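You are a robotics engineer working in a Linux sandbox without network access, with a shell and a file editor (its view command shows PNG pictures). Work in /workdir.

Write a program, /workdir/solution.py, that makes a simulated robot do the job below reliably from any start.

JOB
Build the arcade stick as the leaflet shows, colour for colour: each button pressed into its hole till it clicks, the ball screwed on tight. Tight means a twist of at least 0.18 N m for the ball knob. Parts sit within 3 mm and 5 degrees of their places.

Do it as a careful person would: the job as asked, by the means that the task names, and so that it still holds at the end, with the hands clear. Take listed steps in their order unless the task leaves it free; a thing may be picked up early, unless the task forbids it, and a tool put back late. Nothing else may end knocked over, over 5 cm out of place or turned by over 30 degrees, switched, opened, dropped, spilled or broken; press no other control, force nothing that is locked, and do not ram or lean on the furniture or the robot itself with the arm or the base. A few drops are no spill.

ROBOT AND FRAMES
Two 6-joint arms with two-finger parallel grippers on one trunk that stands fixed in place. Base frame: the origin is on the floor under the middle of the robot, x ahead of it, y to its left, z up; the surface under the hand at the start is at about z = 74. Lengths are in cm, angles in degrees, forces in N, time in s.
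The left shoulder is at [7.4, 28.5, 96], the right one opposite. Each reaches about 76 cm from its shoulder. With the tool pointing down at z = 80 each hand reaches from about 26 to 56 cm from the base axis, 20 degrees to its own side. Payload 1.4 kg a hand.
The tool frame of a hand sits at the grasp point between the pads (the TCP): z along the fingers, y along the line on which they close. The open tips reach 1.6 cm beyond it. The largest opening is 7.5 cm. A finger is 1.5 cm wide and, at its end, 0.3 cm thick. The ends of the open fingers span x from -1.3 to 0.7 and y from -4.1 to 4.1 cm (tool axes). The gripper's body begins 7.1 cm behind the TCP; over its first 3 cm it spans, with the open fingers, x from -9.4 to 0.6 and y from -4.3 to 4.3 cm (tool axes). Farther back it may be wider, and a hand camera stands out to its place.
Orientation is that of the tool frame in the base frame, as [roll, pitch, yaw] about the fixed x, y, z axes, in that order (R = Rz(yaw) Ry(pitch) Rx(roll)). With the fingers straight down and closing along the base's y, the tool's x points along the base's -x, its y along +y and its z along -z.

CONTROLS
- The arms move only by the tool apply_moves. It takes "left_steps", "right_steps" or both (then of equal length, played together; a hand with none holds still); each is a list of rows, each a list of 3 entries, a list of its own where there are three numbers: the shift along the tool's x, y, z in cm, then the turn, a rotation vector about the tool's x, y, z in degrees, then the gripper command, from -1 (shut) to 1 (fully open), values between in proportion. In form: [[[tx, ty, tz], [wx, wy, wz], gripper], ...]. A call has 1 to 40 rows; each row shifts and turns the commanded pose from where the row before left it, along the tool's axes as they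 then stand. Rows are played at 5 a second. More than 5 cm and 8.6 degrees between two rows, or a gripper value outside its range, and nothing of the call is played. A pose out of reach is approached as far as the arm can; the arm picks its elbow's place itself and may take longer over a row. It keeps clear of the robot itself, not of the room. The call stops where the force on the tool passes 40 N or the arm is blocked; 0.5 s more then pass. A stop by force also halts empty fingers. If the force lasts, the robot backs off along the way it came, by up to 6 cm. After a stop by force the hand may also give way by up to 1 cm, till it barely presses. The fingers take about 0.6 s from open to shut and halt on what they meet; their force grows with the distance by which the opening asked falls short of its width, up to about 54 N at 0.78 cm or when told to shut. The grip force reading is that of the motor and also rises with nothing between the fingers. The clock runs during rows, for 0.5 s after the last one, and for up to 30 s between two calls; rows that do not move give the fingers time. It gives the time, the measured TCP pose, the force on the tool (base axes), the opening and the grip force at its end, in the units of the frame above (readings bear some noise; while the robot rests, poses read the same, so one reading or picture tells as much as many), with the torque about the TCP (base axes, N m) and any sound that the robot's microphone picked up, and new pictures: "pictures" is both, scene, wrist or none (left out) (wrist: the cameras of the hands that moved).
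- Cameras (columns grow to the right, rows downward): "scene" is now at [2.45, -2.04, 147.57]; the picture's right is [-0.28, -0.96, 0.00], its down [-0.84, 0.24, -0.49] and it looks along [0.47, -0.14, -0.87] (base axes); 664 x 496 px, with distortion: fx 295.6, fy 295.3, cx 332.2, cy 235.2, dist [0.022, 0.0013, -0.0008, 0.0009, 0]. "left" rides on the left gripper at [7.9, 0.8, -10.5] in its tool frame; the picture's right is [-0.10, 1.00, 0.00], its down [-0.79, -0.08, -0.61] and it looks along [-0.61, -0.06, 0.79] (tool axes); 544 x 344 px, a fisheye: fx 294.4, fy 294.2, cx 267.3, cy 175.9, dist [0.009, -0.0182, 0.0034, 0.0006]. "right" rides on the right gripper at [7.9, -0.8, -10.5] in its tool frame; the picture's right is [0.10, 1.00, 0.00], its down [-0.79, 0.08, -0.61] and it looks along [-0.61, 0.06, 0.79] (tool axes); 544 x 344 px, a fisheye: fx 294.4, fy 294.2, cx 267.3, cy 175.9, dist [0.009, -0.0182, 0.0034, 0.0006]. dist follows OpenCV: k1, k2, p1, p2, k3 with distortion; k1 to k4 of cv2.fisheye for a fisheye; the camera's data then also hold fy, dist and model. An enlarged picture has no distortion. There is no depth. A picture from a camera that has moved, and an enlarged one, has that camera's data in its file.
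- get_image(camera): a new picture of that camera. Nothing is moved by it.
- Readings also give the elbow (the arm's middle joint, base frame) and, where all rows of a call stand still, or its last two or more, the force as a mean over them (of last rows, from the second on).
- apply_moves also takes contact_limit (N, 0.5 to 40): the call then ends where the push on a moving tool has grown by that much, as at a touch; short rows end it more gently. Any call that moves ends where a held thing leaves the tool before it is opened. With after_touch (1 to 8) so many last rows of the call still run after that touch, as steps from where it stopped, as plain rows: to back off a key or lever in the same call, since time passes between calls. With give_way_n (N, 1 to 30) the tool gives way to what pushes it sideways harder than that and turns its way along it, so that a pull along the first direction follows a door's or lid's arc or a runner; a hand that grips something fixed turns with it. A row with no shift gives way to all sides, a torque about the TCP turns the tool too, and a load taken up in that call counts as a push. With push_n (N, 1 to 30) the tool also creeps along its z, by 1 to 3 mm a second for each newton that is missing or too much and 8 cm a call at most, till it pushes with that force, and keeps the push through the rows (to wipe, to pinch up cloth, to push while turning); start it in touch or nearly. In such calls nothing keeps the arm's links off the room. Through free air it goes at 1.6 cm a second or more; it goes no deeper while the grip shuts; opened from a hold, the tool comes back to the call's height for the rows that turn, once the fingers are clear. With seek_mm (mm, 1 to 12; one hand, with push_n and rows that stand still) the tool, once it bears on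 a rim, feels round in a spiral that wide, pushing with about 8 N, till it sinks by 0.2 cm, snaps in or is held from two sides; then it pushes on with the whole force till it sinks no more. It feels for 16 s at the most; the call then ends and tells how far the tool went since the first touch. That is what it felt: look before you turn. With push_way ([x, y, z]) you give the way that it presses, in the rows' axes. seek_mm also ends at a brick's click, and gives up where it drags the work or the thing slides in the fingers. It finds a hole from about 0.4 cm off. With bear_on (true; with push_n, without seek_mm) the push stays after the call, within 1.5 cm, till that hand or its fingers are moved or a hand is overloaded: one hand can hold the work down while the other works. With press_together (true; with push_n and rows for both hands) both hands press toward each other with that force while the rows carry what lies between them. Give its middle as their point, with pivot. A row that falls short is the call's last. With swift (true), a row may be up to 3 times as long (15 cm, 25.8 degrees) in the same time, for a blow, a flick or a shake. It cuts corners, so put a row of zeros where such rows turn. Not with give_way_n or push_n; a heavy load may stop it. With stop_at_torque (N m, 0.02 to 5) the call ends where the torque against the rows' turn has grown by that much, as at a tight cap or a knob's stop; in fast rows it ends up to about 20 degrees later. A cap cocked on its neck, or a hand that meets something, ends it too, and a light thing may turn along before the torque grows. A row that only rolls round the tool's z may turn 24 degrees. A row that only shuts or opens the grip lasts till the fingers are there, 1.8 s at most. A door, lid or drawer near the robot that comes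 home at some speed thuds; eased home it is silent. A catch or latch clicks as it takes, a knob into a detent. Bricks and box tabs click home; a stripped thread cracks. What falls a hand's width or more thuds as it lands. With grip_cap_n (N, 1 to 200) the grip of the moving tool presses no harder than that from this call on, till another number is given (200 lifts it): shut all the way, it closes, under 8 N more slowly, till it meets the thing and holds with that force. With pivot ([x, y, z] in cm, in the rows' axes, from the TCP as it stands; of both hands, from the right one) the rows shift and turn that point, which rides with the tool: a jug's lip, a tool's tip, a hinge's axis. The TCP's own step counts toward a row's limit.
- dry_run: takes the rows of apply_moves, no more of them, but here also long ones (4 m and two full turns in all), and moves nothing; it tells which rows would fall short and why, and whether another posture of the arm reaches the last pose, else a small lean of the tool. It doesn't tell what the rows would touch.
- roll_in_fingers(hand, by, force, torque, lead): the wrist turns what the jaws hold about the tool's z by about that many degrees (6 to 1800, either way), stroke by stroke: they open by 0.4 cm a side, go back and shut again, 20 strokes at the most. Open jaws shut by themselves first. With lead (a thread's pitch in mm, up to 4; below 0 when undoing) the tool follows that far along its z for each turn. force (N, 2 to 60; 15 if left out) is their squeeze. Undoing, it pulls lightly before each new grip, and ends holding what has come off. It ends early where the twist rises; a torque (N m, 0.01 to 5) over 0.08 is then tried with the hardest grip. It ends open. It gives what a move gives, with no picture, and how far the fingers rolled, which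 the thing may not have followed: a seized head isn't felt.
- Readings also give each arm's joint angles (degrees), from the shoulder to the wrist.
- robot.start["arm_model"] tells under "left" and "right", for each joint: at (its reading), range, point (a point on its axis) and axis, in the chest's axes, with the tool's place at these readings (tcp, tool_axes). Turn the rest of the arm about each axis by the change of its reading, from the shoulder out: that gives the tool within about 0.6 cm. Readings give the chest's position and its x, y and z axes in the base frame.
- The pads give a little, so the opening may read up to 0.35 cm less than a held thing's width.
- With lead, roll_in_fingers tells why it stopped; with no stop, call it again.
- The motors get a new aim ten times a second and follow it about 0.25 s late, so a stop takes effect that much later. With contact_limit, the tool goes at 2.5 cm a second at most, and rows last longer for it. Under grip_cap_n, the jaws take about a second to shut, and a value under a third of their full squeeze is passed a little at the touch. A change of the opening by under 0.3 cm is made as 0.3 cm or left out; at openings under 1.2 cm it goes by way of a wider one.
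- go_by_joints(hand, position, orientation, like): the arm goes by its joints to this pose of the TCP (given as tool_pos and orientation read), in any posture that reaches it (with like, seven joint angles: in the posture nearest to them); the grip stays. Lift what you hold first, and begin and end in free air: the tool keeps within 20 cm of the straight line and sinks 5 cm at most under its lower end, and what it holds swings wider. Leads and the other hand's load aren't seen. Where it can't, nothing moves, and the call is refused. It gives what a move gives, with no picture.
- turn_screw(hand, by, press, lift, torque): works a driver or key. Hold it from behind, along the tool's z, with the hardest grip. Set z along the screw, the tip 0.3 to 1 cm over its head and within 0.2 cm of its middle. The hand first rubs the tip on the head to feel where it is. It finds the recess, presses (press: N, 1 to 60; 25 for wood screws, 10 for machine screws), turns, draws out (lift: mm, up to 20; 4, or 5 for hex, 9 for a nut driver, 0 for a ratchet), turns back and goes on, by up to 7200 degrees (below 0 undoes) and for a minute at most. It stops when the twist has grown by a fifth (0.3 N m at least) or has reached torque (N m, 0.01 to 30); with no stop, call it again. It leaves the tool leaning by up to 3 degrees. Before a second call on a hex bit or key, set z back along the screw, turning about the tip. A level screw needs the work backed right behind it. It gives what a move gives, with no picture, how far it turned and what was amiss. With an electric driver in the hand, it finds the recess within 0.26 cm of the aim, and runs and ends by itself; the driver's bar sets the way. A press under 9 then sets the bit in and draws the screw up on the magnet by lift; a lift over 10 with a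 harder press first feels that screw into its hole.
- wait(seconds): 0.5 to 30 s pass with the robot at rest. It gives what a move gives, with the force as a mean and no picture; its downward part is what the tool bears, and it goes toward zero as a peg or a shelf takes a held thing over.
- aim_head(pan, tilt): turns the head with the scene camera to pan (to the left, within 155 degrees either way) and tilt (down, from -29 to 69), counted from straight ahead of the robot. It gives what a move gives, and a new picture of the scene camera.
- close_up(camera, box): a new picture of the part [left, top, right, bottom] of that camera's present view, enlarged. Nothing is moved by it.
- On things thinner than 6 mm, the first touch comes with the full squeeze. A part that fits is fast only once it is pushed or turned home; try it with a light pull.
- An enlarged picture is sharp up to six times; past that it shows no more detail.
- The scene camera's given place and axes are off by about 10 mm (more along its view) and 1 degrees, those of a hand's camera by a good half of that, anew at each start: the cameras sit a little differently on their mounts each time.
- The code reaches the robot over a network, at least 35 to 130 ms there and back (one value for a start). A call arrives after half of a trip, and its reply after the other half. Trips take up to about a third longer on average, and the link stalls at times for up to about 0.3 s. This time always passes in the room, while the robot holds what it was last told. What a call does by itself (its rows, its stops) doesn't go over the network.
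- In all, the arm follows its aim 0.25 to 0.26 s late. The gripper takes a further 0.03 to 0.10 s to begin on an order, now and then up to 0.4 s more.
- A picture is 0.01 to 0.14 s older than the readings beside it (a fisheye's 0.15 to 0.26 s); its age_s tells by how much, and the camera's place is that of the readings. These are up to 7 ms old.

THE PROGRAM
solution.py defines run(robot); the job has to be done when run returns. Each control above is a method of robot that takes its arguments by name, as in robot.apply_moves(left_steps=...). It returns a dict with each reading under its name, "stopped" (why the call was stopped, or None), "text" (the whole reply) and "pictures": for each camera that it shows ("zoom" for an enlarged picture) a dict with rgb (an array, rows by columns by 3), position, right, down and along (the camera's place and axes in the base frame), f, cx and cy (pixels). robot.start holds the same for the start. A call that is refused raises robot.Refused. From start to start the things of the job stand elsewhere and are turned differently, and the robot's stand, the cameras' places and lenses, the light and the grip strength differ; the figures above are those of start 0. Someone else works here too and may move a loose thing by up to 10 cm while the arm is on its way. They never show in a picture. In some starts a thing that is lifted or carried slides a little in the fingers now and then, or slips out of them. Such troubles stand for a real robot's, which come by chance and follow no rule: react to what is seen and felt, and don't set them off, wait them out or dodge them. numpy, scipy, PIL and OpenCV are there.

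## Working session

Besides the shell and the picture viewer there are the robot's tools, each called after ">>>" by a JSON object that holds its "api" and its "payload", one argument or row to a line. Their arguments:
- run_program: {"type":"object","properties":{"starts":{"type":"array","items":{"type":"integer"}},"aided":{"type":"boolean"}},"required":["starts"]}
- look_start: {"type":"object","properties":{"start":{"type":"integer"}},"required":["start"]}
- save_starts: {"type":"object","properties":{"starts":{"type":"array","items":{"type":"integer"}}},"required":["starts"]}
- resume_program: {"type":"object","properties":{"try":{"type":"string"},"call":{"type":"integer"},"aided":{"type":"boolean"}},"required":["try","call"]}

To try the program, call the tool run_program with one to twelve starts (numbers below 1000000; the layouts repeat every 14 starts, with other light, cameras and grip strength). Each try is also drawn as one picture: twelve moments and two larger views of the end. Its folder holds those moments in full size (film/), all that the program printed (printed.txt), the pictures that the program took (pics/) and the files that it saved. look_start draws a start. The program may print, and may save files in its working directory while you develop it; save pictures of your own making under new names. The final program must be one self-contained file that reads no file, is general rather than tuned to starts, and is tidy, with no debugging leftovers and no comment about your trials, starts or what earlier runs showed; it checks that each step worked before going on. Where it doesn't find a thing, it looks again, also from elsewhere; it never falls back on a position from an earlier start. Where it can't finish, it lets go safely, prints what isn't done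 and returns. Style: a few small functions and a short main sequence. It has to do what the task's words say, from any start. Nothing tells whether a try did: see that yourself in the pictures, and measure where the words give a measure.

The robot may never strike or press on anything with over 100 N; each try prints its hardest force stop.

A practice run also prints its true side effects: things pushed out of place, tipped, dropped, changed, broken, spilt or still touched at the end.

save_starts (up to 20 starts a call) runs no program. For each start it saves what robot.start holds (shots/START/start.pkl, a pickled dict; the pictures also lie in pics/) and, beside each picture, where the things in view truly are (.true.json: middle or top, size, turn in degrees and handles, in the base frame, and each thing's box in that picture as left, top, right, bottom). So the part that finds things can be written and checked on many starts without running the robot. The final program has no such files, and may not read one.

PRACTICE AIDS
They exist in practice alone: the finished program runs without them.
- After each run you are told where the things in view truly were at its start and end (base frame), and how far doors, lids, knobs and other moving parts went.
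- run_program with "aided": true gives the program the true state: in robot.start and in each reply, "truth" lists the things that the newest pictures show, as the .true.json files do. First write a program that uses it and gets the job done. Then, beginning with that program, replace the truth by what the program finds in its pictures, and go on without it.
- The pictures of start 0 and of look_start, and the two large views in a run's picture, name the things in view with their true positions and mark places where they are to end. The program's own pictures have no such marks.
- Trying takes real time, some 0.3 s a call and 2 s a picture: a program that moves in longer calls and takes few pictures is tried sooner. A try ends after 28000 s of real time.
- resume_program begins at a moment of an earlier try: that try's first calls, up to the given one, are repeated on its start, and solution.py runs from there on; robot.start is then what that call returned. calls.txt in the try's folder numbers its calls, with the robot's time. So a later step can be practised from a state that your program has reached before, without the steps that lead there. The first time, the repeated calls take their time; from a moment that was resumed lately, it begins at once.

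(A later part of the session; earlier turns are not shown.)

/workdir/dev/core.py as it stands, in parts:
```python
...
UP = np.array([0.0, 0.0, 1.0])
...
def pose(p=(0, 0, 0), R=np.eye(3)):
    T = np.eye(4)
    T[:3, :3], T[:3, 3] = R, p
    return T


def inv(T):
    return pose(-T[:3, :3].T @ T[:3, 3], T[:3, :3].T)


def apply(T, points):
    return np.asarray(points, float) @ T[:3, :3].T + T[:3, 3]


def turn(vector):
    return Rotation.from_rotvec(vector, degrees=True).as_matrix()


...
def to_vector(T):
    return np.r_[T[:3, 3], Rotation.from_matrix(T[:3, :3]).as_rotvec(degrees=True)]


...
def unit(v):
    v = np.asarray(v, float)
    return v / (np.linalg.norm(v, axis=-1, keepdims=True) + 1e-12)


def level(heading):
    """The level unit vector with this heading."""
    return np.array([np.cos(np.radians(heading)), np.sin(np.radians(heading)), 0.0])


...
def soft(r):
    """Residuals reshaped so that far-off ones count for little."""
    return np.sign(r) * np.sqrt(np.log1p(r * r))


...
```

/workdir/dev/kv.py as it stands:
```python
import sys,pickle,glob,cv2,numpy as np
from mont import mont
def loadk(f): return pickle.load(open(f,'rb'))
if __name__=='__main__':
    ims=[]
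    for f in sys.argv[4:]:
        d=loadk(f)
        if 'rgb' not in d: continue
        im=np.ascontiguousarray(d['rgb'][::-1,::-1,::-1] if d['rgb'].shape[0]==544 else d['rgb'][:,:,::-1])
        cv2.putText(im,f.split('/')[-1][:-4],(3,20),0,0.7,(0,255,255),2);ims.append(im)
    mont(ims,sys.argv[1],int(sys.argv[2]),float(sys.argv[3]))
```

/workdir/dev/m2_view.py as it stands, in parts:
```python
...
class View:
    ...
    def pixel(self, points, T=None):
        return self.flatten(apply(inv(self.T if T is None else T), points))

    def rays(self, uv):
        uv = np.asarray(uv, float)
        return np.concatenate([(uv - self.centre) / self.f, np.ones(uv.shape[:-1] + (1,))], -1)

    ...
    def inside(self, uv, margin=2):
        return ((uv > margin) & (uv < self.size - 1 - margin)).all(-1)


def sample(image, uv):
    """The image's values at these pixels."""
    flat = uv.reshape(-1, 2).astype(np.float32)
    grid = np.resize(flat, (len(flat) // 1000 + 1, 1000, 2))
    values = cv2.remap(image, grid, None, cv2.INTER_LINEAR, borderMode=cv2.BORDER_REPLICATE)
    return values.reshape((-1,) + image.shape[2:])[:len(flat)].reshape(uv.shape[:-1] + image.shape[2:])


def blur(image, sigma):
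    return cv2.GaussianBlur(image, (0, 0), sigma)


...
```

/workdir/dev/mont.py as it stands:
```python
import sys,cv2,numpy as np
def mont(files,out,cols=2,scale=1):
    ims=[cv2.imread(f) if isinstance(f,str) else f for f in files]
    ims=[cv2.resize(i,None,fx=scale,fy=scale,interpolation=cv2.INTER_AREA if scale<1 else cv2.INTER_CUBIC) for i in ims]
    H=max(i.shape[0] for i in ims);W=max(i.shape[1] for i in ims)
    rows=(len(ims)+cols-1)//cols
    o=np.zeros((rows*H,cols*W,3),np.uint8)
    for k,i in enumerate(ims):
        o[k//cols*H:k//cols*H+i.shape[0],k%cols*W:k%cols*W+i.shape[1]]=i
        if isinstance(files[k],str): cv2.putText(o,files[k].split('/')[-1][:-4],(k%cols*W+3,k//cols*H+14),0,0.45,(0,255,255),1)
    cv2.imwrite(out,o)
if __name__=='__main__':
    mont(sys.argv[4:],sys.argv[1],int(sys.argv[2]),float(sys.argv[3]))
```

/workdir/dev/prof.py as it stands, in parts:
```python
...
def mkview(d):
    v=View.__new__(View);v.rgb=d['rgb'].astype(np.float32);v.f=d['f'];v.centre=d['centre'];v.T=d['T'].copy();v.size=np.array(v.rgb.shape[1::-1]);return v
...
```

>>> {"api": "run_program", "payload": {
  "starts": [0,2,3,4,6,8,9,11,12,13],
  "aided": true
}}

```text
start 0: the program ran to its end; ended at 22 s after 24 calls; force stops 0; side effects: none; picture: runs/008_start0/film.png
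truly, at the start (base frame, cm): arcade stick case middle [58.0, -12.0, 79.2], turned -90.0 degrees; shaft sleeve middle [39.8, 0.3, 75.3], turned -46.0 degrees; dust washer middle [51.2, 12.0, 75.8], turned -90.0 degrees; arcade button middle [52.1, -38.9, 76.3], turned -165.0 degrees; arcade button middle [32.5, -2.1, 75.4], turned -154.0 degrees; arcade button middle [35.3, -16.0, 75.4], turned 177.0 degrees; arcade button middle [32.7, -8.4, 75.4], turned -164.0 degrees; arcade button middle [43.4, -42.2, 75.4], turned -12.0 degrees; arcade button middle [32.9, 16.4, 75.4], turned -71.0 degrees; arcade button middle [31.0, 6.2, 75.4], turned 93.0 degrees; arcade button middle [34.7, -37.7, 75.4], turned 161.0 degrees; ball knob middle [35.6, -27.7, 75.7], turned -142.0 degrees; arcade stick work board middle [57.2, -12.0, 74.8], turned -90.0 degrees
truly, at the end (base frame, cm): arcade stick case middle [58.0, -12.0, 79.2], turned -90.0 degrees; shaft sleeve middle [39.8, 0.3, 75.3], turned -46.0 degrees; dust washer middle [51.2, 12.0, 75.8], turned -90.0 degrees; arcade button middle [52.1, -38.9, 76.3], turned -165.0 degrees; arcade button middle [32.5, -2.1, 75.4], turned -154.0 degrees; arcade button middle [35.3, -16.0, 75.4], turned 177.0 degrees; arcade button middle [32.7, -8.4, 75.4], turned -164.0 degrees; arcade button middle [43.4, -42.2, 75.4], turned -12.0 degrees; arcade button middle [32.9, 16.4, 75.4], turned -71.0 degrees; arcade button middle [31.0, 6.2, 75.4], turned 93.0 degrees; arcade button middle [34.7, -37.7, 75.4], turned 161.0 degrees; ball knob middle [35.6, -27.7, 75.7], turned -142.0 degrees; arcade stick work board middle [57.2, -12.0, 74.8], turned -90.0 degrees; teal t-shirt middle [60.2, 32.0, 75.1], its own corners (two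 of the hem, then the upper outer ends) [[44.5, 27.4, 74.9], [44.5, 36.6, 75.0], [54.7, 42.0, 75.0], [54.7, 21.9, 75.0]], the middle of its top edge [41.9, 32.0, 74.2], 28% lying open

start 2: the program ran to its end; ended at 24 s after 24 calls; force stops 0; side effects: none; picture: runs/008_start2/film.png
truly, at the start (base frame, cm): arcade stick case middle [63.6, -0.6, 79.2], turned -89.0 degrees; shaft sleeve middle [43.1, 4.1, 75.3], turned -152.0 degrees; dust washer middle [56.6, 23.3, 75.8], turned -89.0 degrees; arcade button middle [63.6, -24.8, 76.3], turned -22.0 degrees; arcade button middle [37.3, 15.1, 75.4], turned 60.0 degrees; arcade button middle [39.4, -4.3, 75.4], turned 156.0 degrees; arcade button middle [35.9, 6.1, 75.4], turned -23.0 degrees; arcade button middle [55.5, -22.0, 76.3], turned -103.0 degrees; arcade button middle [49.6, 2.4, 76.3], turned -89.0 degrees; arcade button middle [42.9, 22.7, 75.4], turned 4.0 degrees; arcade button middle [49.6, -23.2, 76.3], turned 144.0 degrees; ball knob middle [35.9, -18.2, 75.7], turned -122.0 degrees; arcade stick work board middle [62.8, -0.6, 74.8], turned -89.0 degrees
truly, at the end (base frame, cm): arcade stick case middle [63.6, -0.6, 79.2], turned -89.0 degrees; shaft sleeve middle [43.1, 4.1, 75.3], turned -152.0 degrees; dust washer middle [56.6, 23.3, 75.8], turned -89.0 degrees; arcade button middle [63.6, -24.8, 76.3], turned -22.0 degrees; arcade button middle [37.3, 15.1, 75.4], turned 60.0 degrees; arcade button middle [39.4, -4.3, 75.4], turned 156.0 degrees; arcade button middle [35.9, 6.1, 75.4], turned -23.0 degrees; arcade button middle [55.5, -22.0, 76.3], turned -103.0 degrees; arcade button middle [49.6, 2.4, 76.3], turned -89.0 degrees; arcade button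 middle [42.9, 22.7, 75.4], turned 4.0 degrees; arcade button middle [49.6, -23.2, 76.3], turned 144.0 degrees; ball knob middle [35.9, -18.2, 75.7], turned -122.0 degrees; arcade stick work board middle [62.8, -0.6, 74.8], turned -89.0 degrees; teal t-shirt middle [65.2, 42.0, 75.1], its own corners (two of the hem, then the upper outer ends) [[49.5, 37.4, 74.9], [49.5, 46.6, 75.0], [59.7, 52.0, 75.0], [59.7, 31.9, 75.0]], the middle of its top edge [46.9, 42.0, 74.2], 28% lying open

start 3: the program ran to its end; ended at 20 s after 24 calls; force stops 0; side effects: none; picture: runs/008_start3/film.png
truly, at the start (base frame, cm): arcade stick case middle [63.0, -7.0, 79.2], turned -90.0 degrees; shaft sleeve middle [44.7, 18.7, 75.3], turned -141.0 degrees; dust washer middle [56.2, 17.0, 75.8], turned -90.0 degrees; arcade button middle [49.1, -34.2, 76.3], turned -96.0 degrees; arcade button middle [35.9, 0.1, 75.4], turned 76.0 degrees; arcade button middle [39.7, -11.6, 75.4], turned 86.0 degrees; arcade button middle [41.3, 12.6, 75.4], turned 153.0 degrees; arcade button middle [39.8, -33.9, 75.4], turned -25.0 degrees; arcade button middle [42.4, 1.1, 75.4], turned -50.0 degrees; arcade button middle [49.8, 19.8, 76.3], turned -93.0 degrees; arcade button middle [55.6, -37.2, 75.6], turned -11.0 degrees; ball knob middle [49.5, -27.0, 76.6], turned 176.0 degrees; arcade stick work board middle [62.2, -7.0, 74.8], turned -90.0 degrees
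truly, at the end (base frame, cm): arcade stick case middle [63.0, -7.0, 79.2], turned -90.0 degrees; shaft sleeve middle [44.7, 18.7, 75.3], turned -141.0 degrees; dust washer middle [56.2, 17.0, 75.8], turned -90.0 degrees; arcade button middle [49.1, -34.2, 76.3], turned -96.0 degrees; arcade button middle [35.9, 0.1, 75.4], turned 76.0 degrees; arcade button middle [39.7, -11.6, 75.4], turned 86.0 degrees; arcade button middle [41.3, 12.6, 75.4], turned 153.0 degrees; arcade button middle [39.8, -33.9, 75.4], turned -25.0 degrees; arcade button middle [42.4, 1.1, 75.4], turned -50.0 degrees; arcade button middle [49.8, 19.8, 76.3], turned -93.0 degrees; arcade button middle [55.6, -37.2, 75.6], turned -11.0 degrees; ball knob middle [49.5, -27.0, 76.6], turned 176.0 degrees; arcade stick work board middle [62.2, -7.0, 74.8], turned -90.0 degrees; teal t-shirt middle [65.2, 37.0, 75.1], its own corners (two of the hem, then the upper outer ends) [[49.5, 32.4, 74.9], [49.5, 41.6, 75.0], [59.7, 47.0, 75.0], [59.7, 26.9, 75.0]], the middle of its top edge [46.9, 37.0, 74.2], 28% lying open

start 4: the program ran to its end; ended at 20 s after 24 calls; force stops 0; side effects: none; picture: runs/008_start4/film.png
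truly, at the start (base frame, cm): arcade stick case middle [58.0, -7.0, 79.2], turned -90.0 degrees; shaft sleeve middle [39.9, 18.6, 74.7], turned 90.0 degrees; dust washer middle [51.2, 17.0, 75.8], turned -90.0 degrees; arcade button middle [32.2, -18.6, 75.4], turned 30.0 degrees; arcade button middle [45.4, 18.0, 76.3], turned -14.0 degrees; arcade button middle [32.4, -5.4, 75.4], turned -102.0 degrees; arcade button middle [35.1, -11.7, 75.4], turned 171.0 degrees; arcade button middle [37.5, -27.8, 75.4], turned -28.0 degrees; arcade button middle [36.5, 4.0, 75.4], turned 122.0 degrees; arcade button middle [35.9, 16.1, 75.4], turned 140.0 degrees; arcade button middle [44.8, -29.7, 76.3], turned 55.0 degrees; ball knob middle [56.0, -31.0, 76.6], turned -121.0 degrees; arcade stick work board middle [57.2, -7.0, 74.8], turned -90.0 degrees; teal t-shirt middle [60.2, 37.0, 75.1], its own corners (two of the hem, then the upper outer ends) [[44.5, 32.4, 74.9], [44.5, 41.6, 75.0], [54.7, 47.0, 75.0], [54.7, 26.9, 75.0]], the middle of its top edge [41.9, 37.0, 74.2], 28% lying open
truly, at the end (base frame, cm): arcade stick case middle [58.0, -7.0, 79.2], turned -90.0 degrees; shaft sleeve middle [39.9, 18.6, 74.7], turned 90.0 degrees; dust washer middle [51.2, 17.0, 75.8], turned -90.0 degrees; arcade button middle [32.2, -18.6, 75.4], turned 30.0 degrees; arcade button middle [45.4, 18.0, 76.3], turned -14.0 degrees; arcade button middle [32.4, -5.4, 75.4], turned -102.0 degrees; arcade button middle [35.1, -11.7, 75.4], turned 171.0 degrees; arcade button middle [37.5, -27.8, 75.4], turned -28.0 degrees; arcade button middle [36.5, 4.0, 75.4], turned 122.0 degrees; arcade button middle [35.9, 16.1, 75.4], turned 140.0 degrees; arcade button middle [44.8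, -29.7, 76.3], turned 55.0 degrees; ball knob middle [56.0, -31.0, 76.6], turned -121.0 degrees; arcade stick work board middle [57.2, -7.0, 74.8], turned -90.0 degrees; teal t-shirt middle [60.2, 37.0, 75.1], its own corners (two of the hem, then the upper outer ends) [[44.5, 32.4, 74.9], [44.5, 41.6, 75.0], [54.7, 47.0, 75.0], [54.7, 26.9, 75.0]], the middle of its top edge [41.9, 37.0, 74.2], 28% lying open

start 6: the program ran to its end; ended at 21 s after 24 calls; force stops 0; side effects: none; picture: runs/008_start6/film.png
truly, at the start (base frame, cm): arcade stick case middle [63.0, -2.0, 79.2], turned -90.0 degrees; shaft sleeve middle [50.6, -1.4, 76.2], turned 1.0 degrees; dust washer middle [56.2, 22.0, 75.8], turned -90.0 degrees; arcade button middle [37.8, -14.7, 75.4], turned -171.0 degrees; arcade button middle [30.0, 8.1, 75.4], turned -73.0 degrees; arcade button middle [49.0, -5.1, 76.3], turned -90.0 degrees; arcade button middle [48.1, 19.5, 76.3], turned -34.0 degrees; arcade button middle [40.3, -20.5, 75.4], turned -114.0 degrees; arcade button middle [42.3, 0.8, 75.4], turned -99.0 degrees; arcade button middle [35.5, 4.8, 75.4], turned 176.0 degrees; arcade button middle [49.3, -26.8, 76.3], turned -166.0 degrees; ball knob middle [56.4, -26.8, 76.6], turned 156.0 degrees; arcade stick work board middle [62.2, -2.0, 74.8], turned -90.0 degrees
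truly, at the end (base frame, cm): arcade stick case middle [63.0, -2.0, 79.2], turned -90.0 degrees; shaft sleeve middle [50.6, -1.4, 76.2], turned 1.0 degrees; dust washer middle [56.2, 22.0, 75.8], turned -90.0 degrees; arcade button middle [37.8, -14.7, 75.4], turned -171.0 degrees; arcade button middle [30.0, 8.1, 75.4], turned -73.0 degrees; arcade button middle [49.0, -5.1, 76.3], turned -90.0 degrees; arcade button middle [48.1, 19.5, 76.3], turned -34.0 degrees; arcade button middle [40.3, -20.5, 75.4], turned -114.0 degrees; arcade button middle [42.3, 0.8, 75.4], turned -99.0 degrees; arcade button middle [35.5, 4.8, 75.4], turned 176.0 degrees; arcade button middle [49.3, -26.8, 76.3], turned -166.0 degrees; ball knob middle [56.4, -26.8, 76.6], turned 156.0 degrees; arcade stick work board middle [62.2, -2.0, 74.8], turned -90.0 degrees; teal t-shirt middle [65.2, 42.0, 75.1], its own corners (two of the hem, then the upper outer ends) [[49.5, 37.4, 74.9], [49.5, 46.6, 75.0], [59.7, 52.0, 75.0], [59.7, 31.9, 75.0]], the middle of its top edge [46.9, 42.0, 74.2], 28% lying open

start 8: the program ran to its end; ended at 20 s after 24 calls; force stops 0; side effects: none; picture: runs/008_start8/film.png
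truly, at the start (base frame, cm): arcade stick case middle [68.0, 8.0, 79.2], turned -90.0 degrees; shaft sleeve middle [38.4, 18.6, 75.3], turned -154.0 degrees; dust washer middle [61.2, 32.0, 75.8], turned -90.0 degrees; arcade button middle [45.6, -2.3, 75.4], turned 81.0 degrees; arcade button middle [54.7, 34.1, 76.3], turned 90.0 degrees; arcade button middle [46.2, 5.3, 75.4], turned 60.0 degrees; arcade button middle [56.3, 27.1, 76.3], turned 0.0 degrees; arcade button middle [46.9, -20.0, 75.4], turned 112.0 degrees; arcade button middle [41.6, 12.2, 75.4], turned 68.0 degrees; arcade button middle [46.8, 21.1, 75.4], turned 48.0 degrees; arcade button middle [46.9, -9.5, 75.4], turned 59.0 degrees; ball knob middle [56.5, -17.5, 76.6], turned 174.0 degrees; arcade stick work board middle [67.2, 8.0, 74.8], turned -90.0 degrees
truly, at the end (base frame, cm): arcade stick case middle [68.0, 8.0, 79.2], turned -90.0 degrees; shaft sleeve middle [38.4, 18.6, 75.3], turned -154.0 degrees; dust washer middle [61.2, 32.0, 75.8], turned -90.0 degrees; arcade button middle [45.6, -2.3, 75.4], turned 81.0 degrees; arcade button middle [54.7, 34.1, 76.3], turned 90.0 degrees; arcade button middle [46.2, 5.3, 75.4], turned 60.0 degrees; arcade button middle [56.3, 27.1, 76.3], turned 0.0 degrees; arcade button middle [46.9, -20.0, 75.4], turned 112.0 degrees; arcade button middle [41.6, 12.2, 75.4], turned 68.0 degrees; arcade button middle [46.8, 21.1, 75.4], turned 48.0 degrees; arcade button middle [46.9, -9.5, 75.4], turned 59.0 degrees; ball knob middle [56.5, -17.5, 76.6], turned 174.0 degrees; arcade stick work board middle [67.2, 8.0, 74.8], turned -90.0 degrees

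start 9: the program ran to its end; ended at 20 s after 24 calls; force stops 0; side effects: none; picture: runs/008_start9/film.png
truly, at the start (base frame, cm): arcade stick case middle [68.2, 9.6, 79.2], turned -90.0 degrees; shaft sleeve middle [46.4, 8.6, 75.3], turned -119.0 degrees; dust washer middle [61.4, 33.6, 75.8], turned -90.0 degrees; arcade button middle [41.5, -10.4, 75.4], turned -82.0 degrees; arcade button middle [37.8, 26.2, 75.4], turned -25.0 degrees; arcade button middle [45.5, 3.9, 75.4], turned 93.0 degrees; arcade button middle [44.0, 13.5, 75.4], turned 172.0 degrees; arcade button middle [62.9, -17.3, 76.3], turned -154.0 degrees; arcade button middle [54.2, 12.7, 76.3], turned -90.0 degrees; arcade button middle [37.5, 10.6, 75.4], turned 129.0 degrees; arcade button middle [47.4, -6.6, 75.4], turned -49.0 degrees; ball knob middle [65.6, -10.2, 76.6], turned 26.0 degrees; arcade stick work board middle [67.4, 9.6, 74.8], turned -90.0 degrees
truly, at the end (base frame, cm): arcade stick case middle [68.2, 9.6, 79.2], turned -90.0 degrees; shaft sleeve middle [46.4, 8.6, 75.3], turned -119.0 degrees; dust washer middle [61.4, 33.6, 75.8], turned -90.0 degrees; arcade button middle [41.5, -10.4, 75.4], turned -82.0 degrees; arcade button middle [37.8, 26.2, 75.4], turned -25.0 degrees; arcade button middle [45.5, 3.9, 75.4], turned 93.0 degrees; arcade button middle [44.0, 13.5, 75.4], turned 172.0 degrees; arcade button middle [62.9, -17.3, 76.3], turned -154.0 degrees; arcade button middle [54.2, 12.7, 76.3], turned -90.0 degrees; arcade button middle [37.5, 10.6, 75.4], turned 129.0 degrees; arcade button middle [47.4, -6.6, 75.4], turned -49.0 degrees; ball knob middle [65.6, -10.2, 76.6], turned 26.0 degrees; arcade stick work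 board middle [67.4, 9.6, 74.8], turned -90.0 degrees

start 11: the program ran to its end; ended at 22 s after 24 calls; force stops 0; side effects: none; picture: runs/008_start11/film.png
truly, at the start (base frame, cm): arcade stick case middle [58.0, -2.0, 79.2], turned -90.0 degrees; shaft sleeve middle [40.0, 3.2, 75.3], turned 107.0 degrees; dust washer middle [51.2, 22.0, 75.8], turned -90.0 degrees; arcade button middle [37.1, -14.6, 75.4], turned 130.0 degrees; arcade button middle [41.7, 22.6, 76.3], turned -2.0 degrees; arcade button middle [34.1, 15.9, 75.4], turned -65.0 degrees; arcade button middle [44.0, 7.5, 76.3], turned -90.0 degrees; arcade button middle [39.0, -29.6, 75.6], turned 20.0 degrees; arcade button middle [33.9, 6.0, 75.4], turned -158.0 degrees; arcade button middle [32.9, -4.1, 75.4], turned 171.0 degrees; arcade button middle [34.7, -32.4, 75.4], turned 40.0 degrees; ball knob middle [56.4, -28.7, 76.6], turned 39.0 degrees; arcade stick work board middle [57.2, -2.0, 74.8], turned -90.0 degrees
truly, at the end (base frame, cm): arcade stick case middle [58.0, -2.0, 79.2], turned -90.0 degrees; shaft sleeve middle [40.0, 3.2, 75.3], turned 107.0 degrees; dust washer middle [51.2, 22.0, 75.8], turned -90.0 degrees; arcade button middle [37.1, -14.6, 75.4], turned 130.0 degrees; arcade button middle [41.7, 22.6, 76.3], turned -2.0 degrees; arcade button middle [34.1, 15.9, 75.4], turned -65.0 degrees; arcade button middle [44.0, 7.5, 76.3], turned -90.0 degrees; arcade button middle [39.0, -29.6, 75.6], turned 20.0 degrees; arcade button middle [33.9, 6.0, 75.4], turned -158.0 degrees; arcade button middle [32.9, -4.1, 75.4], turned 171.0 degrees; arcade button middle [34.7, -32.4, 75.4], turned 40.0 degrees; ball knob middle [56.4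, -28.7, 76.6], turned 39.0 degrees; arcade stick work board middle [57.2, -2.0, 74.8], turned -90.0 degrees; teal t-shirt middle [60.2, 42.0, 75.1], its own corners (two of the hem, then the upper outer ends) [[44.5, 37.4, 74.9], [44.5, 46.6, 75.0], [54.7, 52.0, 75.0], [54.7, 31.9, 75.0]], the middle of its top edge [41.9, 42.0, 74.2], 28% lying open

start 12: the program ran to its end; ended at 22 s after 24 calls; force stops 0; side effects: none; picture: runs/008_start12/film.png
truly, at the start (base frame, cm): arcade stick case middle [58.0, -2.0, 79.2], turned -90.0 degrees; shaft sleeve middle [36.7, 5.0, 75.3], turned -142.0 degrees; dust washer middle [51.2, 22.0, 75.8], turned -90.0 degrees; arcade button middle [50.4, -22.5, 76.3], turned 5.0 degrees; arcade button middle [44.0, 20.1, 76.3], turned -90.0 degrees; arcade button middle [36.3, -3.8, 75.4], turned -63.0 degrees; arcade button middle [37.1, 10.0, 75.4], turned -143.0 degrees; arcade button middle [51.7, -31.9, 75.6], turned -175.0 degrees; arcade button middle [44.0, 1.2, 76.3], turned -90.0 degrees; arcade button middle [31.4, 8.6, 75.4], turned 86.0 degrees; arcade button middle [41.6, -25.3, 76.3], turned 157.0 degrees; ball knob middle [39.9, -30.9, 75.7], turned -91.0 degrees; arcade stick work board middle [57.2, -2.0, 74.8], turned -90.0 degrees
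truly, at the end (base frame, cm): arcade stick case middle [58.0, -2.0, 79.2], turned -90.0 degrees; shaft sleeve middle [36.7, 5.0, 75.3], turned -142.0 degrees; dust washer middle [51.2, 22.0, 75.8], turned -90.0 degrees; arcade button middle [50.4, -22.5, 76.3], turned 5.0 degrees; arcade button middle [44.0, 20.1, 76.3], turned -90.0 degrees; arcade button middle [36.3, -3.8, 75.4], turned -63.0 degrees; arcade button middle [37.1, 10.0, 75.4], turned -143.0 degrees; arcade button middle [51.7, -31.9, 75.6], turned -175.0 degrees; arcade button middle [44.0, 1.2, 76.3], turned -90.0 degrees; arcade button middle [31.4, 8.6, 75.4], turned 86.0 degrees; arcade button middle [41.6, -25.3, 76.3], turned 157.0 degrees; ball knob middle [39.9, -30.9, 75.7], turned -91.0 degrees; arcade stick work board middle [57.2, -2.0, 74.8], turned -90.0 degrees; teal t-shirt middle [60.2, 42.0, 75.1], its own corners (two of the hem, then the upper outer ends) [[44.5, 37.4, 74.9], [44.5, 46.6, 75.0], [54.7, 52.0, 75.0], [54.7, 31.9, 75.0]], the middle of its top edge [41.9, 42.0, 74.2], 28% lying open

start 13: the program ran to its end; ended at 23 s after 24 calls; force stops 0; side effects: none; picture: runs/008_start13/film.png
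truly, at the start (base frame, cm): arcade stick case middle [63.0, -7.0, 79.2], turned -90.0 degrees; shaft sleeve middle [35.8, -2.1, 75.3], turned -94.0 degrees; dust washer middle [56.2, 17.0, 75.8], turned -90.0 degrees; arcade button middle [58.5, -37.5, 75.6], turned 9.0 degrees; arcade button middle [35.4, 9.5, 75.4], turned -89.0 degrees; arcade button middle [37.4, -13.0, 75.4], turned -137.0 degrees; arcade button middle [34.5, 18.9, 75.4], turned 65.0 degrees; arcade button middle [40.1, -26.8, 75.4], turned 15.0 degrees; arcade button middle [36.7, 3.2, 75.4], turned -164.0 degrees; arcade button middle [46.9, 12.4, 76.3], turned -170.0 degrees; arcade button middle [51.2, -31.5, 76.3], turned -74.0 degrees; ball knob middle [58.2, -28.5, 76.6], turned -114.0 degrees; arcade stick work board middle [62.2, -7.0, 74.8], turned -90.0 degrees
truly, at the end (base frame, cm): arcade stick case middle [63.0, -7.0, 79.2], turned -90.0 degrees; shaft sleeve middle [35.8, -2.1, 75.3], turned -94.0 degrees; dust washer middle [56.2, 17.0, 75.8], turned -90.0 degrees; arcade button middle [58.5, -37.5, 75.6], turned 9.0 degrees; arcade button middle [35.4, 9.5, 75.4], turned -89.0 degrees; arcade button middle [37.4, -13.0, 75.4], turned -137.0 degrees; arcade button middle [34.5, 18.9, 75.4], turned 65.0 degrees; arcade button middle [40.1, -26.8, 75.4], turned 15.0 degrees; arcade button middle [36.7, 3.2, 75.4], turned -164.0 degrees; arcade button middle [46.9, 12.4, 76.3], turned -170.0 degrees; arcade button middle [51.2, -31.5, 76.3], turned -74.0 degrees; ball knob middle [58.2, -28.5, 76.6], turned -114.0 degrees; arcade stick work board middle [62.2, -7.0, 74.8], turned -90.0 degrees; teal t-shirt middle [65.2, 37.0, 75.1], its own corners (two of the hem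, then the upper outer ends) [[49.5, 32.4, 74.9], [49.5, 41.6, 75.0], [59.7, 47.0, 75.0], [59.7, 26.9, 75.0]], the middle of its top edge [46.9, 37.0, 74.2], 28% lying open
```

```bash
cd /workdir/dev; python3 kv.py /tmp/a.png 3 0.8 ../runs/008_start{3,12}/k00[2-6]*.pkl; python3 kv.py /tmp/b.png 6 0.45 ../runs/008_start{0,3,12}/k0*tips.pkl;  python3 kv.py /tmp/c.png 4 0.6 ../runs/008_start*/k0*leaf.pkl
```

```text
(no output)
```

View /tmp/a.png

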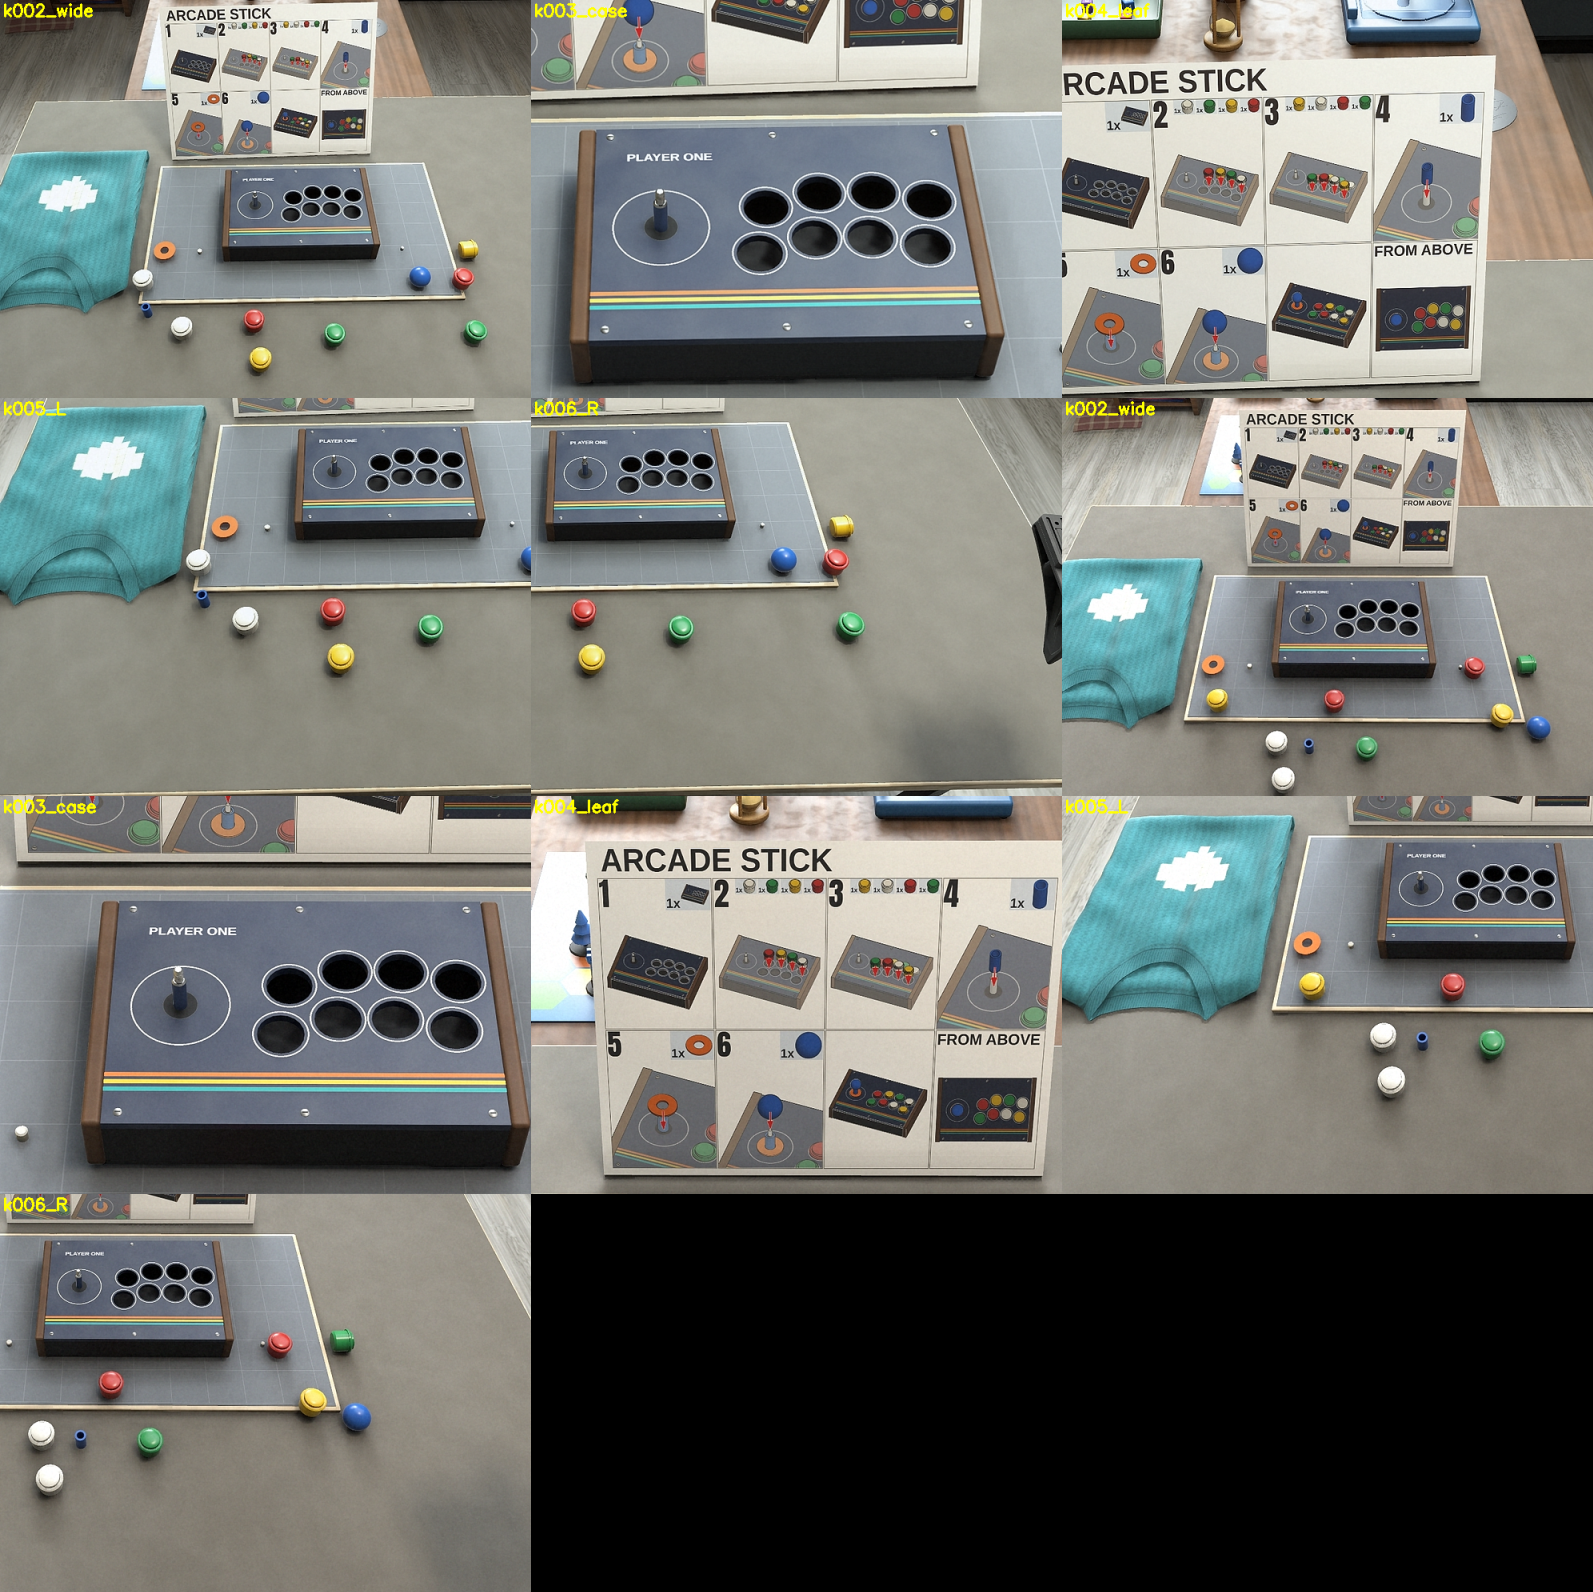

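View /tmp/b.png

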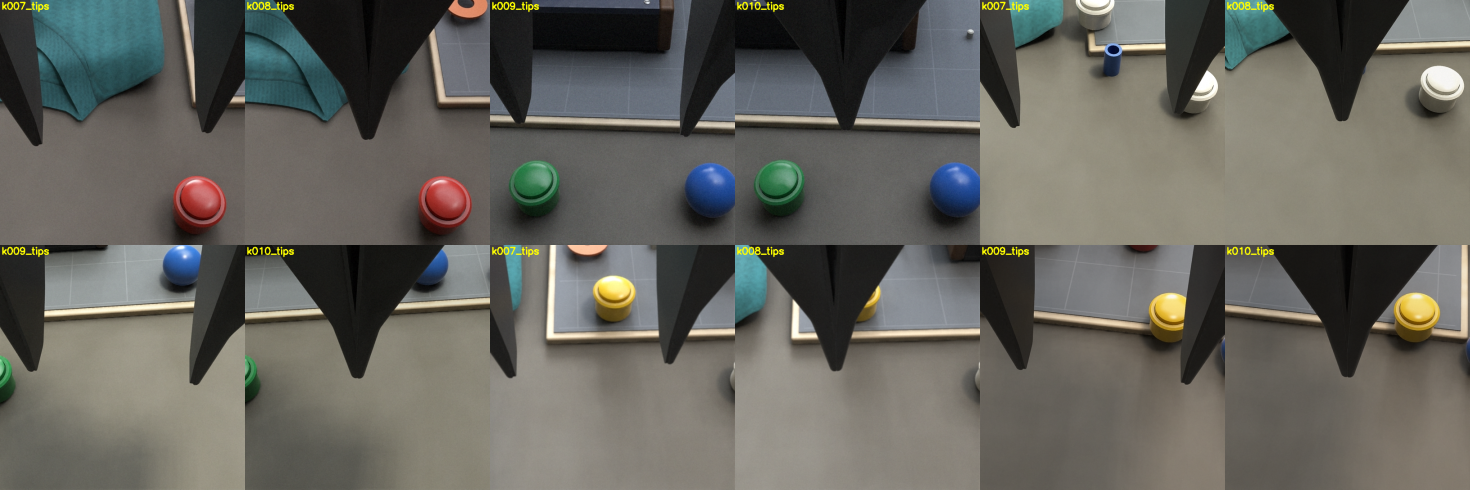

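View /tmp/c.png

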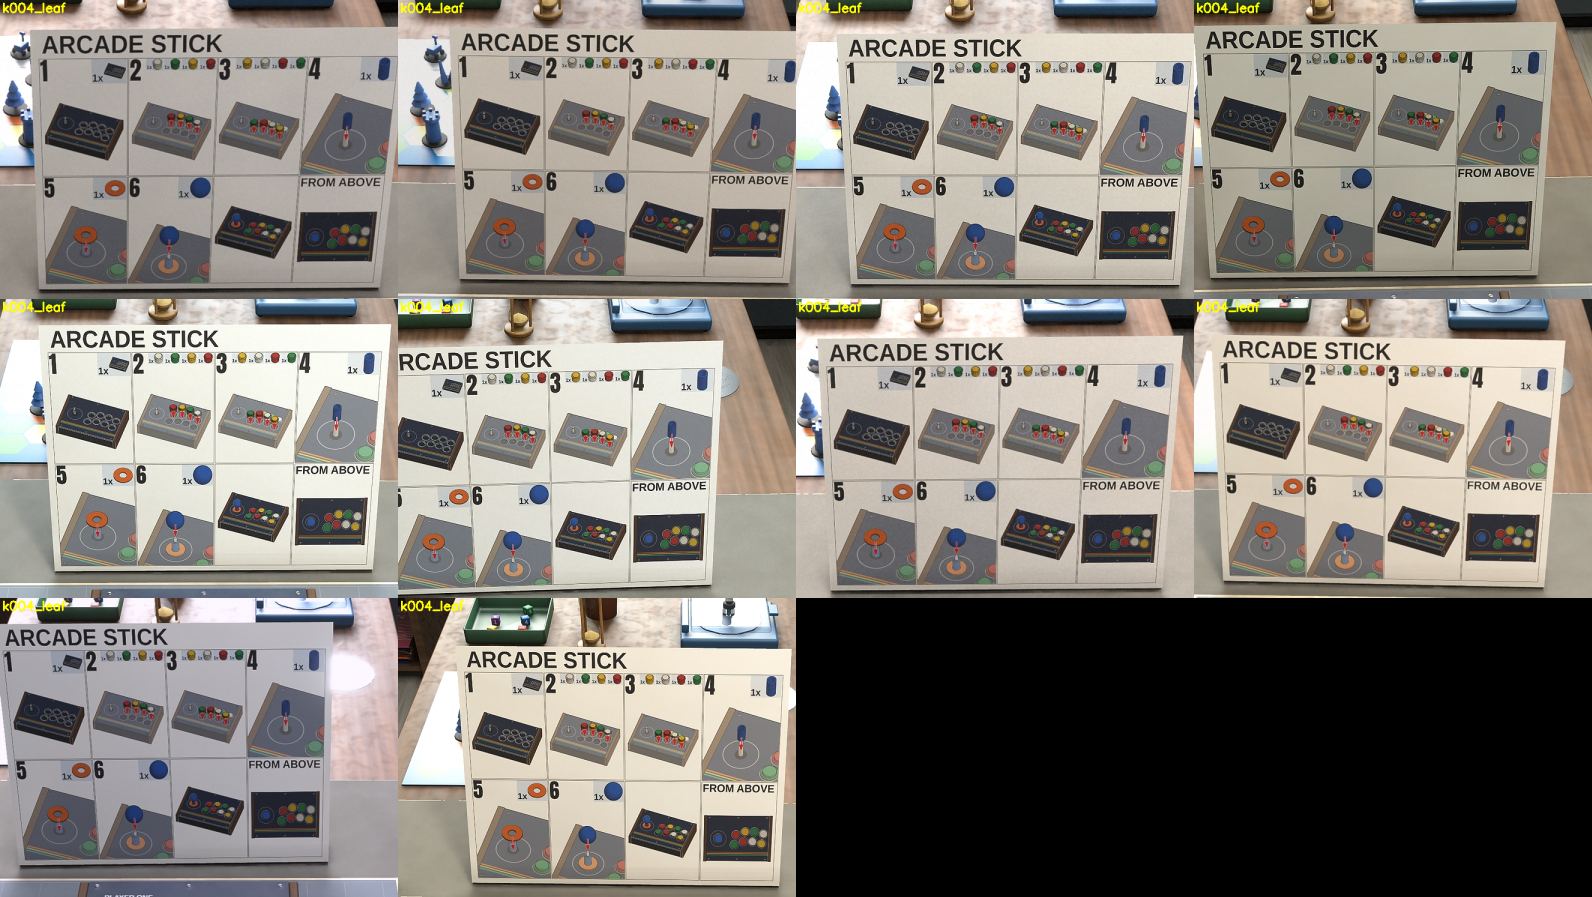

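```bash
cd /workdir/dev; cat > m4_shape.py <<'E'
# ---------------------------------------------------------------- parts in pictures

class Shape:
    """A turned part. Its profile runs counter-clockwise, as (radius, height above its foot)."""

    def __init__(self, profile):
        corners = np.array(profile, float)
        self.radius, self.height = corners.max(0)
        fine = np.vstack([np.linspace(a, b, int(np.linalg.norm(b - a) / 0.12) + 2)[:-1]
                          for a, b in zip(corners, np.roll(corners, -1, 0))])
        along = unit(np.roll(fine, -1, 0) - fine)
        around = np.array([level(a) for a in range(0, 360, 4)])
        self.skin = fine[:, None, :1] * around + fine[:, None, 1:] * UP
        self.normals = along[:, None, 1:] * around - along[:, None, :1] * UP
        self.solid = np.zeros((500, 500), np.uint8)
        cv2.fillPoly(self.solid, [np.int32(corners * 100 + 20)], 1)
        self.solid[:, :20] = self.solid[:, 20:21]
        self.solid = cv2.erode(self.solid, np.ones((3, 3)))

    def hidden(self, points, eye):
        path = points[:, None] + np.arange(0.04, 4, 0.06)[:, None] * unit(eye - points)[:, None]
        r, z = (np.clip(v * 100 + 20.5, 0, 499).astype(int) for v in (np.hypot(path[..., 0], path[..., 1]), path[..., 2]))
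        return self.solid[z, r].any(1)

    def outline(self, eye):
        """The points where the surface turns away from the eye, and their normals."""
        facing = (self.normals * (eye - self.skin)).sum(2, keepdims=True)
        points, normals = [], []
        for axis in (0, 1):
            other = np.roll(facing, 1, axis)
            edge = (facing * other < 0)[..., 0] & (np.hypot(self.skin[..., 0], self.skin[..., 1]) > 0.05)
            share = abs(facing) / (abs(facing) + abs(other) + 1e-9)
            points.append((self.skin + axis * share * (np.roll(self.skin, 1, 1) - self.skin))[edge])
            normals.append((self.normals + share * (np.roll(self.normals, 1, axis) - self.normals))[edge])
        points, normals = np.vstack(points), unit(np.vstack(normals))
        seen = ~self.hidden(points, eye)
        return points[seen], normals[seen]

    def face(self, eye):
        """Points spread over the side that the eye sees."""
        squarely = (self.normals * unit(eye - self.skin)).sum(2) > 0.35
        points = self.skin[squarely & (np.hypot(self.skin[..., 0], self.skin[..., 1]) > 0.4)]
        points = points[::len(points) // 150 + 1]
        return points[~self.hidden(points, eye)]


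def trace(view, shape, T):
    """The outline of a part at pose T: its points, their pixels and the way outward there."""
    points, normals = shape.outline(apply(inv(T), view.T[:3, 3]))
    camera = inv(T) @ view.T
    local = normals @ camera[:3, :3]
    return points, view.pixel(points, camera), unit(local[:, :2])


def find_edges(image, uv, across, reach):
    """Looks `reach` pixels to either side of each pixel for the strongest step of colour."""
    steps = np.arange(-reach - 1.5, reach + 1.6, 0.5)
    line = sample(image, uv[:, None] + steps[:, None] * across[:, None])
    slope, steps = np.linalg.norm(line[:, 4:] - line[:, :-4], axis=2), steps[2:-2]
    peak = (slope[:, 1:-1] >= slope[:, 2:]) & (slope[:, 1:-1] >= slope[:, :-2])
    best = (peak * slope[:, 1:-1] * (1 - 0.6 * (steps[1:-1] / (reach + 0.1)) ** 2)).argmax(1) + 1
    low, top, high = (slope[np.arange(len(uv)), best + k] for k in (-1, 0, 1))
    offset = steps[best] + 0.25 * np.clip((high - low) / (2 * top - low - high + 1e-6), -1, 1)
    return uv + offset[:, None] * across, peak.any(1) & (top > 7)


def fit_part(view, shape, T, doubt, reaches=(6, 4, 2.5, 2)):
    """Moves a part's pose till its outline fits; also tells what share of the outline does."""
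    image, middle = blur(view.rgb, 0.8), pose(UP * shape.height / 2)
    x = np.zeros(6)

    def moved(x):
        return pose(x[:3] * doubt[:3]) @ T @ middle @ pose(R=turn(T[:3, :3].T @ (x[3:] * doubt[3:]))) @ inv(middle)

    for reach in reaches:
        points, uv, across = trace(view, shape, moved(x))
        found, good = find_edges(image, uv, across, reach)
        good &= view.inside(uv)

        def misses(x):
            return ((view.pixel(apply(moved(x), points)) - found) * across).sum(1)[good]

        x = least_squares(lambda x: np.r_[soft(misses(x) / (0.15 * reach + 0.1)), x], x, max_nfev=10).x
    return moved(x), (abs(misses(x)) < 0.8).sum() / len(points)
E
cat m1_geom.py m2_view.py m3_arm.py m4_shape.py > core.py
cat > fitprof.py <<'E'
from core import *
from prof import mkview,loadk,mont
np.set_printoptions(precision=3,suppress=True,linewidth=200)
def button(p):
    rb,zf,zf2,rc,zc,rcap,zcap,rg=p
    dome=[(rcap*np.cos(a),zcap+(2.8-zcap)*(1-np.cos(a)**2)) for a in np.linspace(0,np.pi/2,8)]
    return Shape([(0,0),(rb,0),(rb,zf),(1.65,zf),(1.65,zf2),(rc,zc),(rg,zc),(rg,zc-.15),(rcap,zc-.15)]+dome)
def draw(v,shape,T,im=None):
    if im is None: im=np.ascontiguousarray(cv2.resize(v.rgb,None,fx=2,fy=2,interpolation=cv2.INTER_CUBIC).clip(0,255).astype(np.uint8)[:,:,::-1])
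    P,uv,n=trace(v,shape,T)
    for u in uv: cv2.circle(im,tuple(np.int32((u*2+.5)*16)),16,(255,0,255),-1,cv2.LINE_AA,4)
    return im
def guess(v,box,z,R):
    # box in the flipped picture: left, right of flange, row of flange middle
    l,r,row=box;uv=np.array([543-(l+r)/2,543-row]);d=v.rays(uv);dist=2*R*v.f/(r-l)
    return pose(apply(v.T,d*dist)-UP*z)
if __name__=='__main__':
    R='../runs/006_start4/';s=1/.7
    p=np.array([1.47,2.0,2.2,1.5,2.35,1.25,2.6,1.3]);ims=[]
    for f,b in (('k005_button',(37*s,202*s,247*s)),('k006_button',(162*s,295*s,147*s)),('k011_washer',(44*s,335*s,232*s))):
        v=mkview(loadk(R+f+'.pkl'));sh=button(p);T=guess(v,b,2.1,1.65)
        T,q=fit_part(v,sh,T,np.array([1,1,1,8,8,8.]),(14,10,6,4,2.5,2));print(f,q,to_vector(T))
        ims.append(draw(v,sh,T)[::-1,::-1])
    mont([ims[0][400:,:800],ims[1][200:800,350:950],ims[2][300:]],'/tmp/a.png',3,.7)
E
python3 fitprof.py; python3 - <<'E'
from kv import loadk
import glob
for f in sorted(glob.glob('../runs/008_start*/k001*')):
    l=loadk(f)['lens'];print({k:l[k] for k in ('f','fy','cx','cy','dist','model')})
E
```

```text
k005_button 0.59765625 [-21.453 -19.497  -6.692   0.886  -0.793   2.194]
k006_button 0.5019762845849802 [-14.876 -21.385  -6.025   0.689  -2.958  -4.577]
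k011_washer 0.18410041841004185 [-12.735  25.459  -5.003   0.204  -3.258  -0.131]
{'f': 295.6, 'fy': 295.3, 'cx': 332.2, 'cy': 235.2, 'dist': array([ 0.022 ,  0.0013, -0.0008,  0.0009,  0.    ]), 'model': 'radial'}
{'f': 289.3, 'fy': 289.0, 'cx': 332.2, 'cy': 235.2, 'dist': array([ 0.022 ,  0.0013, -0.0008,  0.0009,  0.    ]), 'model': 'radial'}
{'f': 357.7, 'fy': 357.4, 'cx': 332.2, 'cy': 235.2, 'dist': array([ 0.022 ,  0.0013, -0.0008,  0.0009,  0.    ]), 'model': 'radial'}
{'f': 303.0, 'fy': 302.7, 'cx': 332.2, 'cy': 235.2, 'dist': array([ 0.022 ,  0.0013, -0.0008,  0.0009,  0.    ]), 'model': 'radial'}
{'f': 263.0, 'fy': 262.7, 'cx': 332.2, 'cy': 235.2, 'dist': array([ 0.022 ,  0.0013, -0.0008,  0.0009,  0.    ]), 'model': 'radial'}
{'f': 300.6, 'fy': 300.3, 'cx': 332.2, 'cy': 235.2, 'dist': array([ 0.022 ,  0.0013, -0.0008,  0.0009,  0.    ]), 'model': 'radial'}
{'f': 317.3, 'fy': 317.0, 'cx': 332.2, 'cy': 235.2, 'dist': array([ 0.022 ,  0.0013, -0.0008,  0.0009,  0.    ]), 'model': 'radial'}
{'f': 260.2, 'fy': 260.0, 'cx': 332.2, 'cy': 235.2, 'dist': array([ 0.022 ,  0.0013, -0.0008,  0.0009,  0.    ]), 'model': 'radial'}
{'f': 305.5, 'fy': 305.2, 'cx': 332.2, 'cy': 235.2, 'dist': array([ 0.022 ,  0.0013, -0.0008,  0.0009,  0.    ]), 'model': 'radial'}
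{'f': 298.7, 'fy': 298.4, 'cx': 332.2, 'cy': 235.2, 'dist': array([ 0.022 ,  0.0013, -0.0008,  0.0009,  0.    ]), 'model': 'radial'}
```

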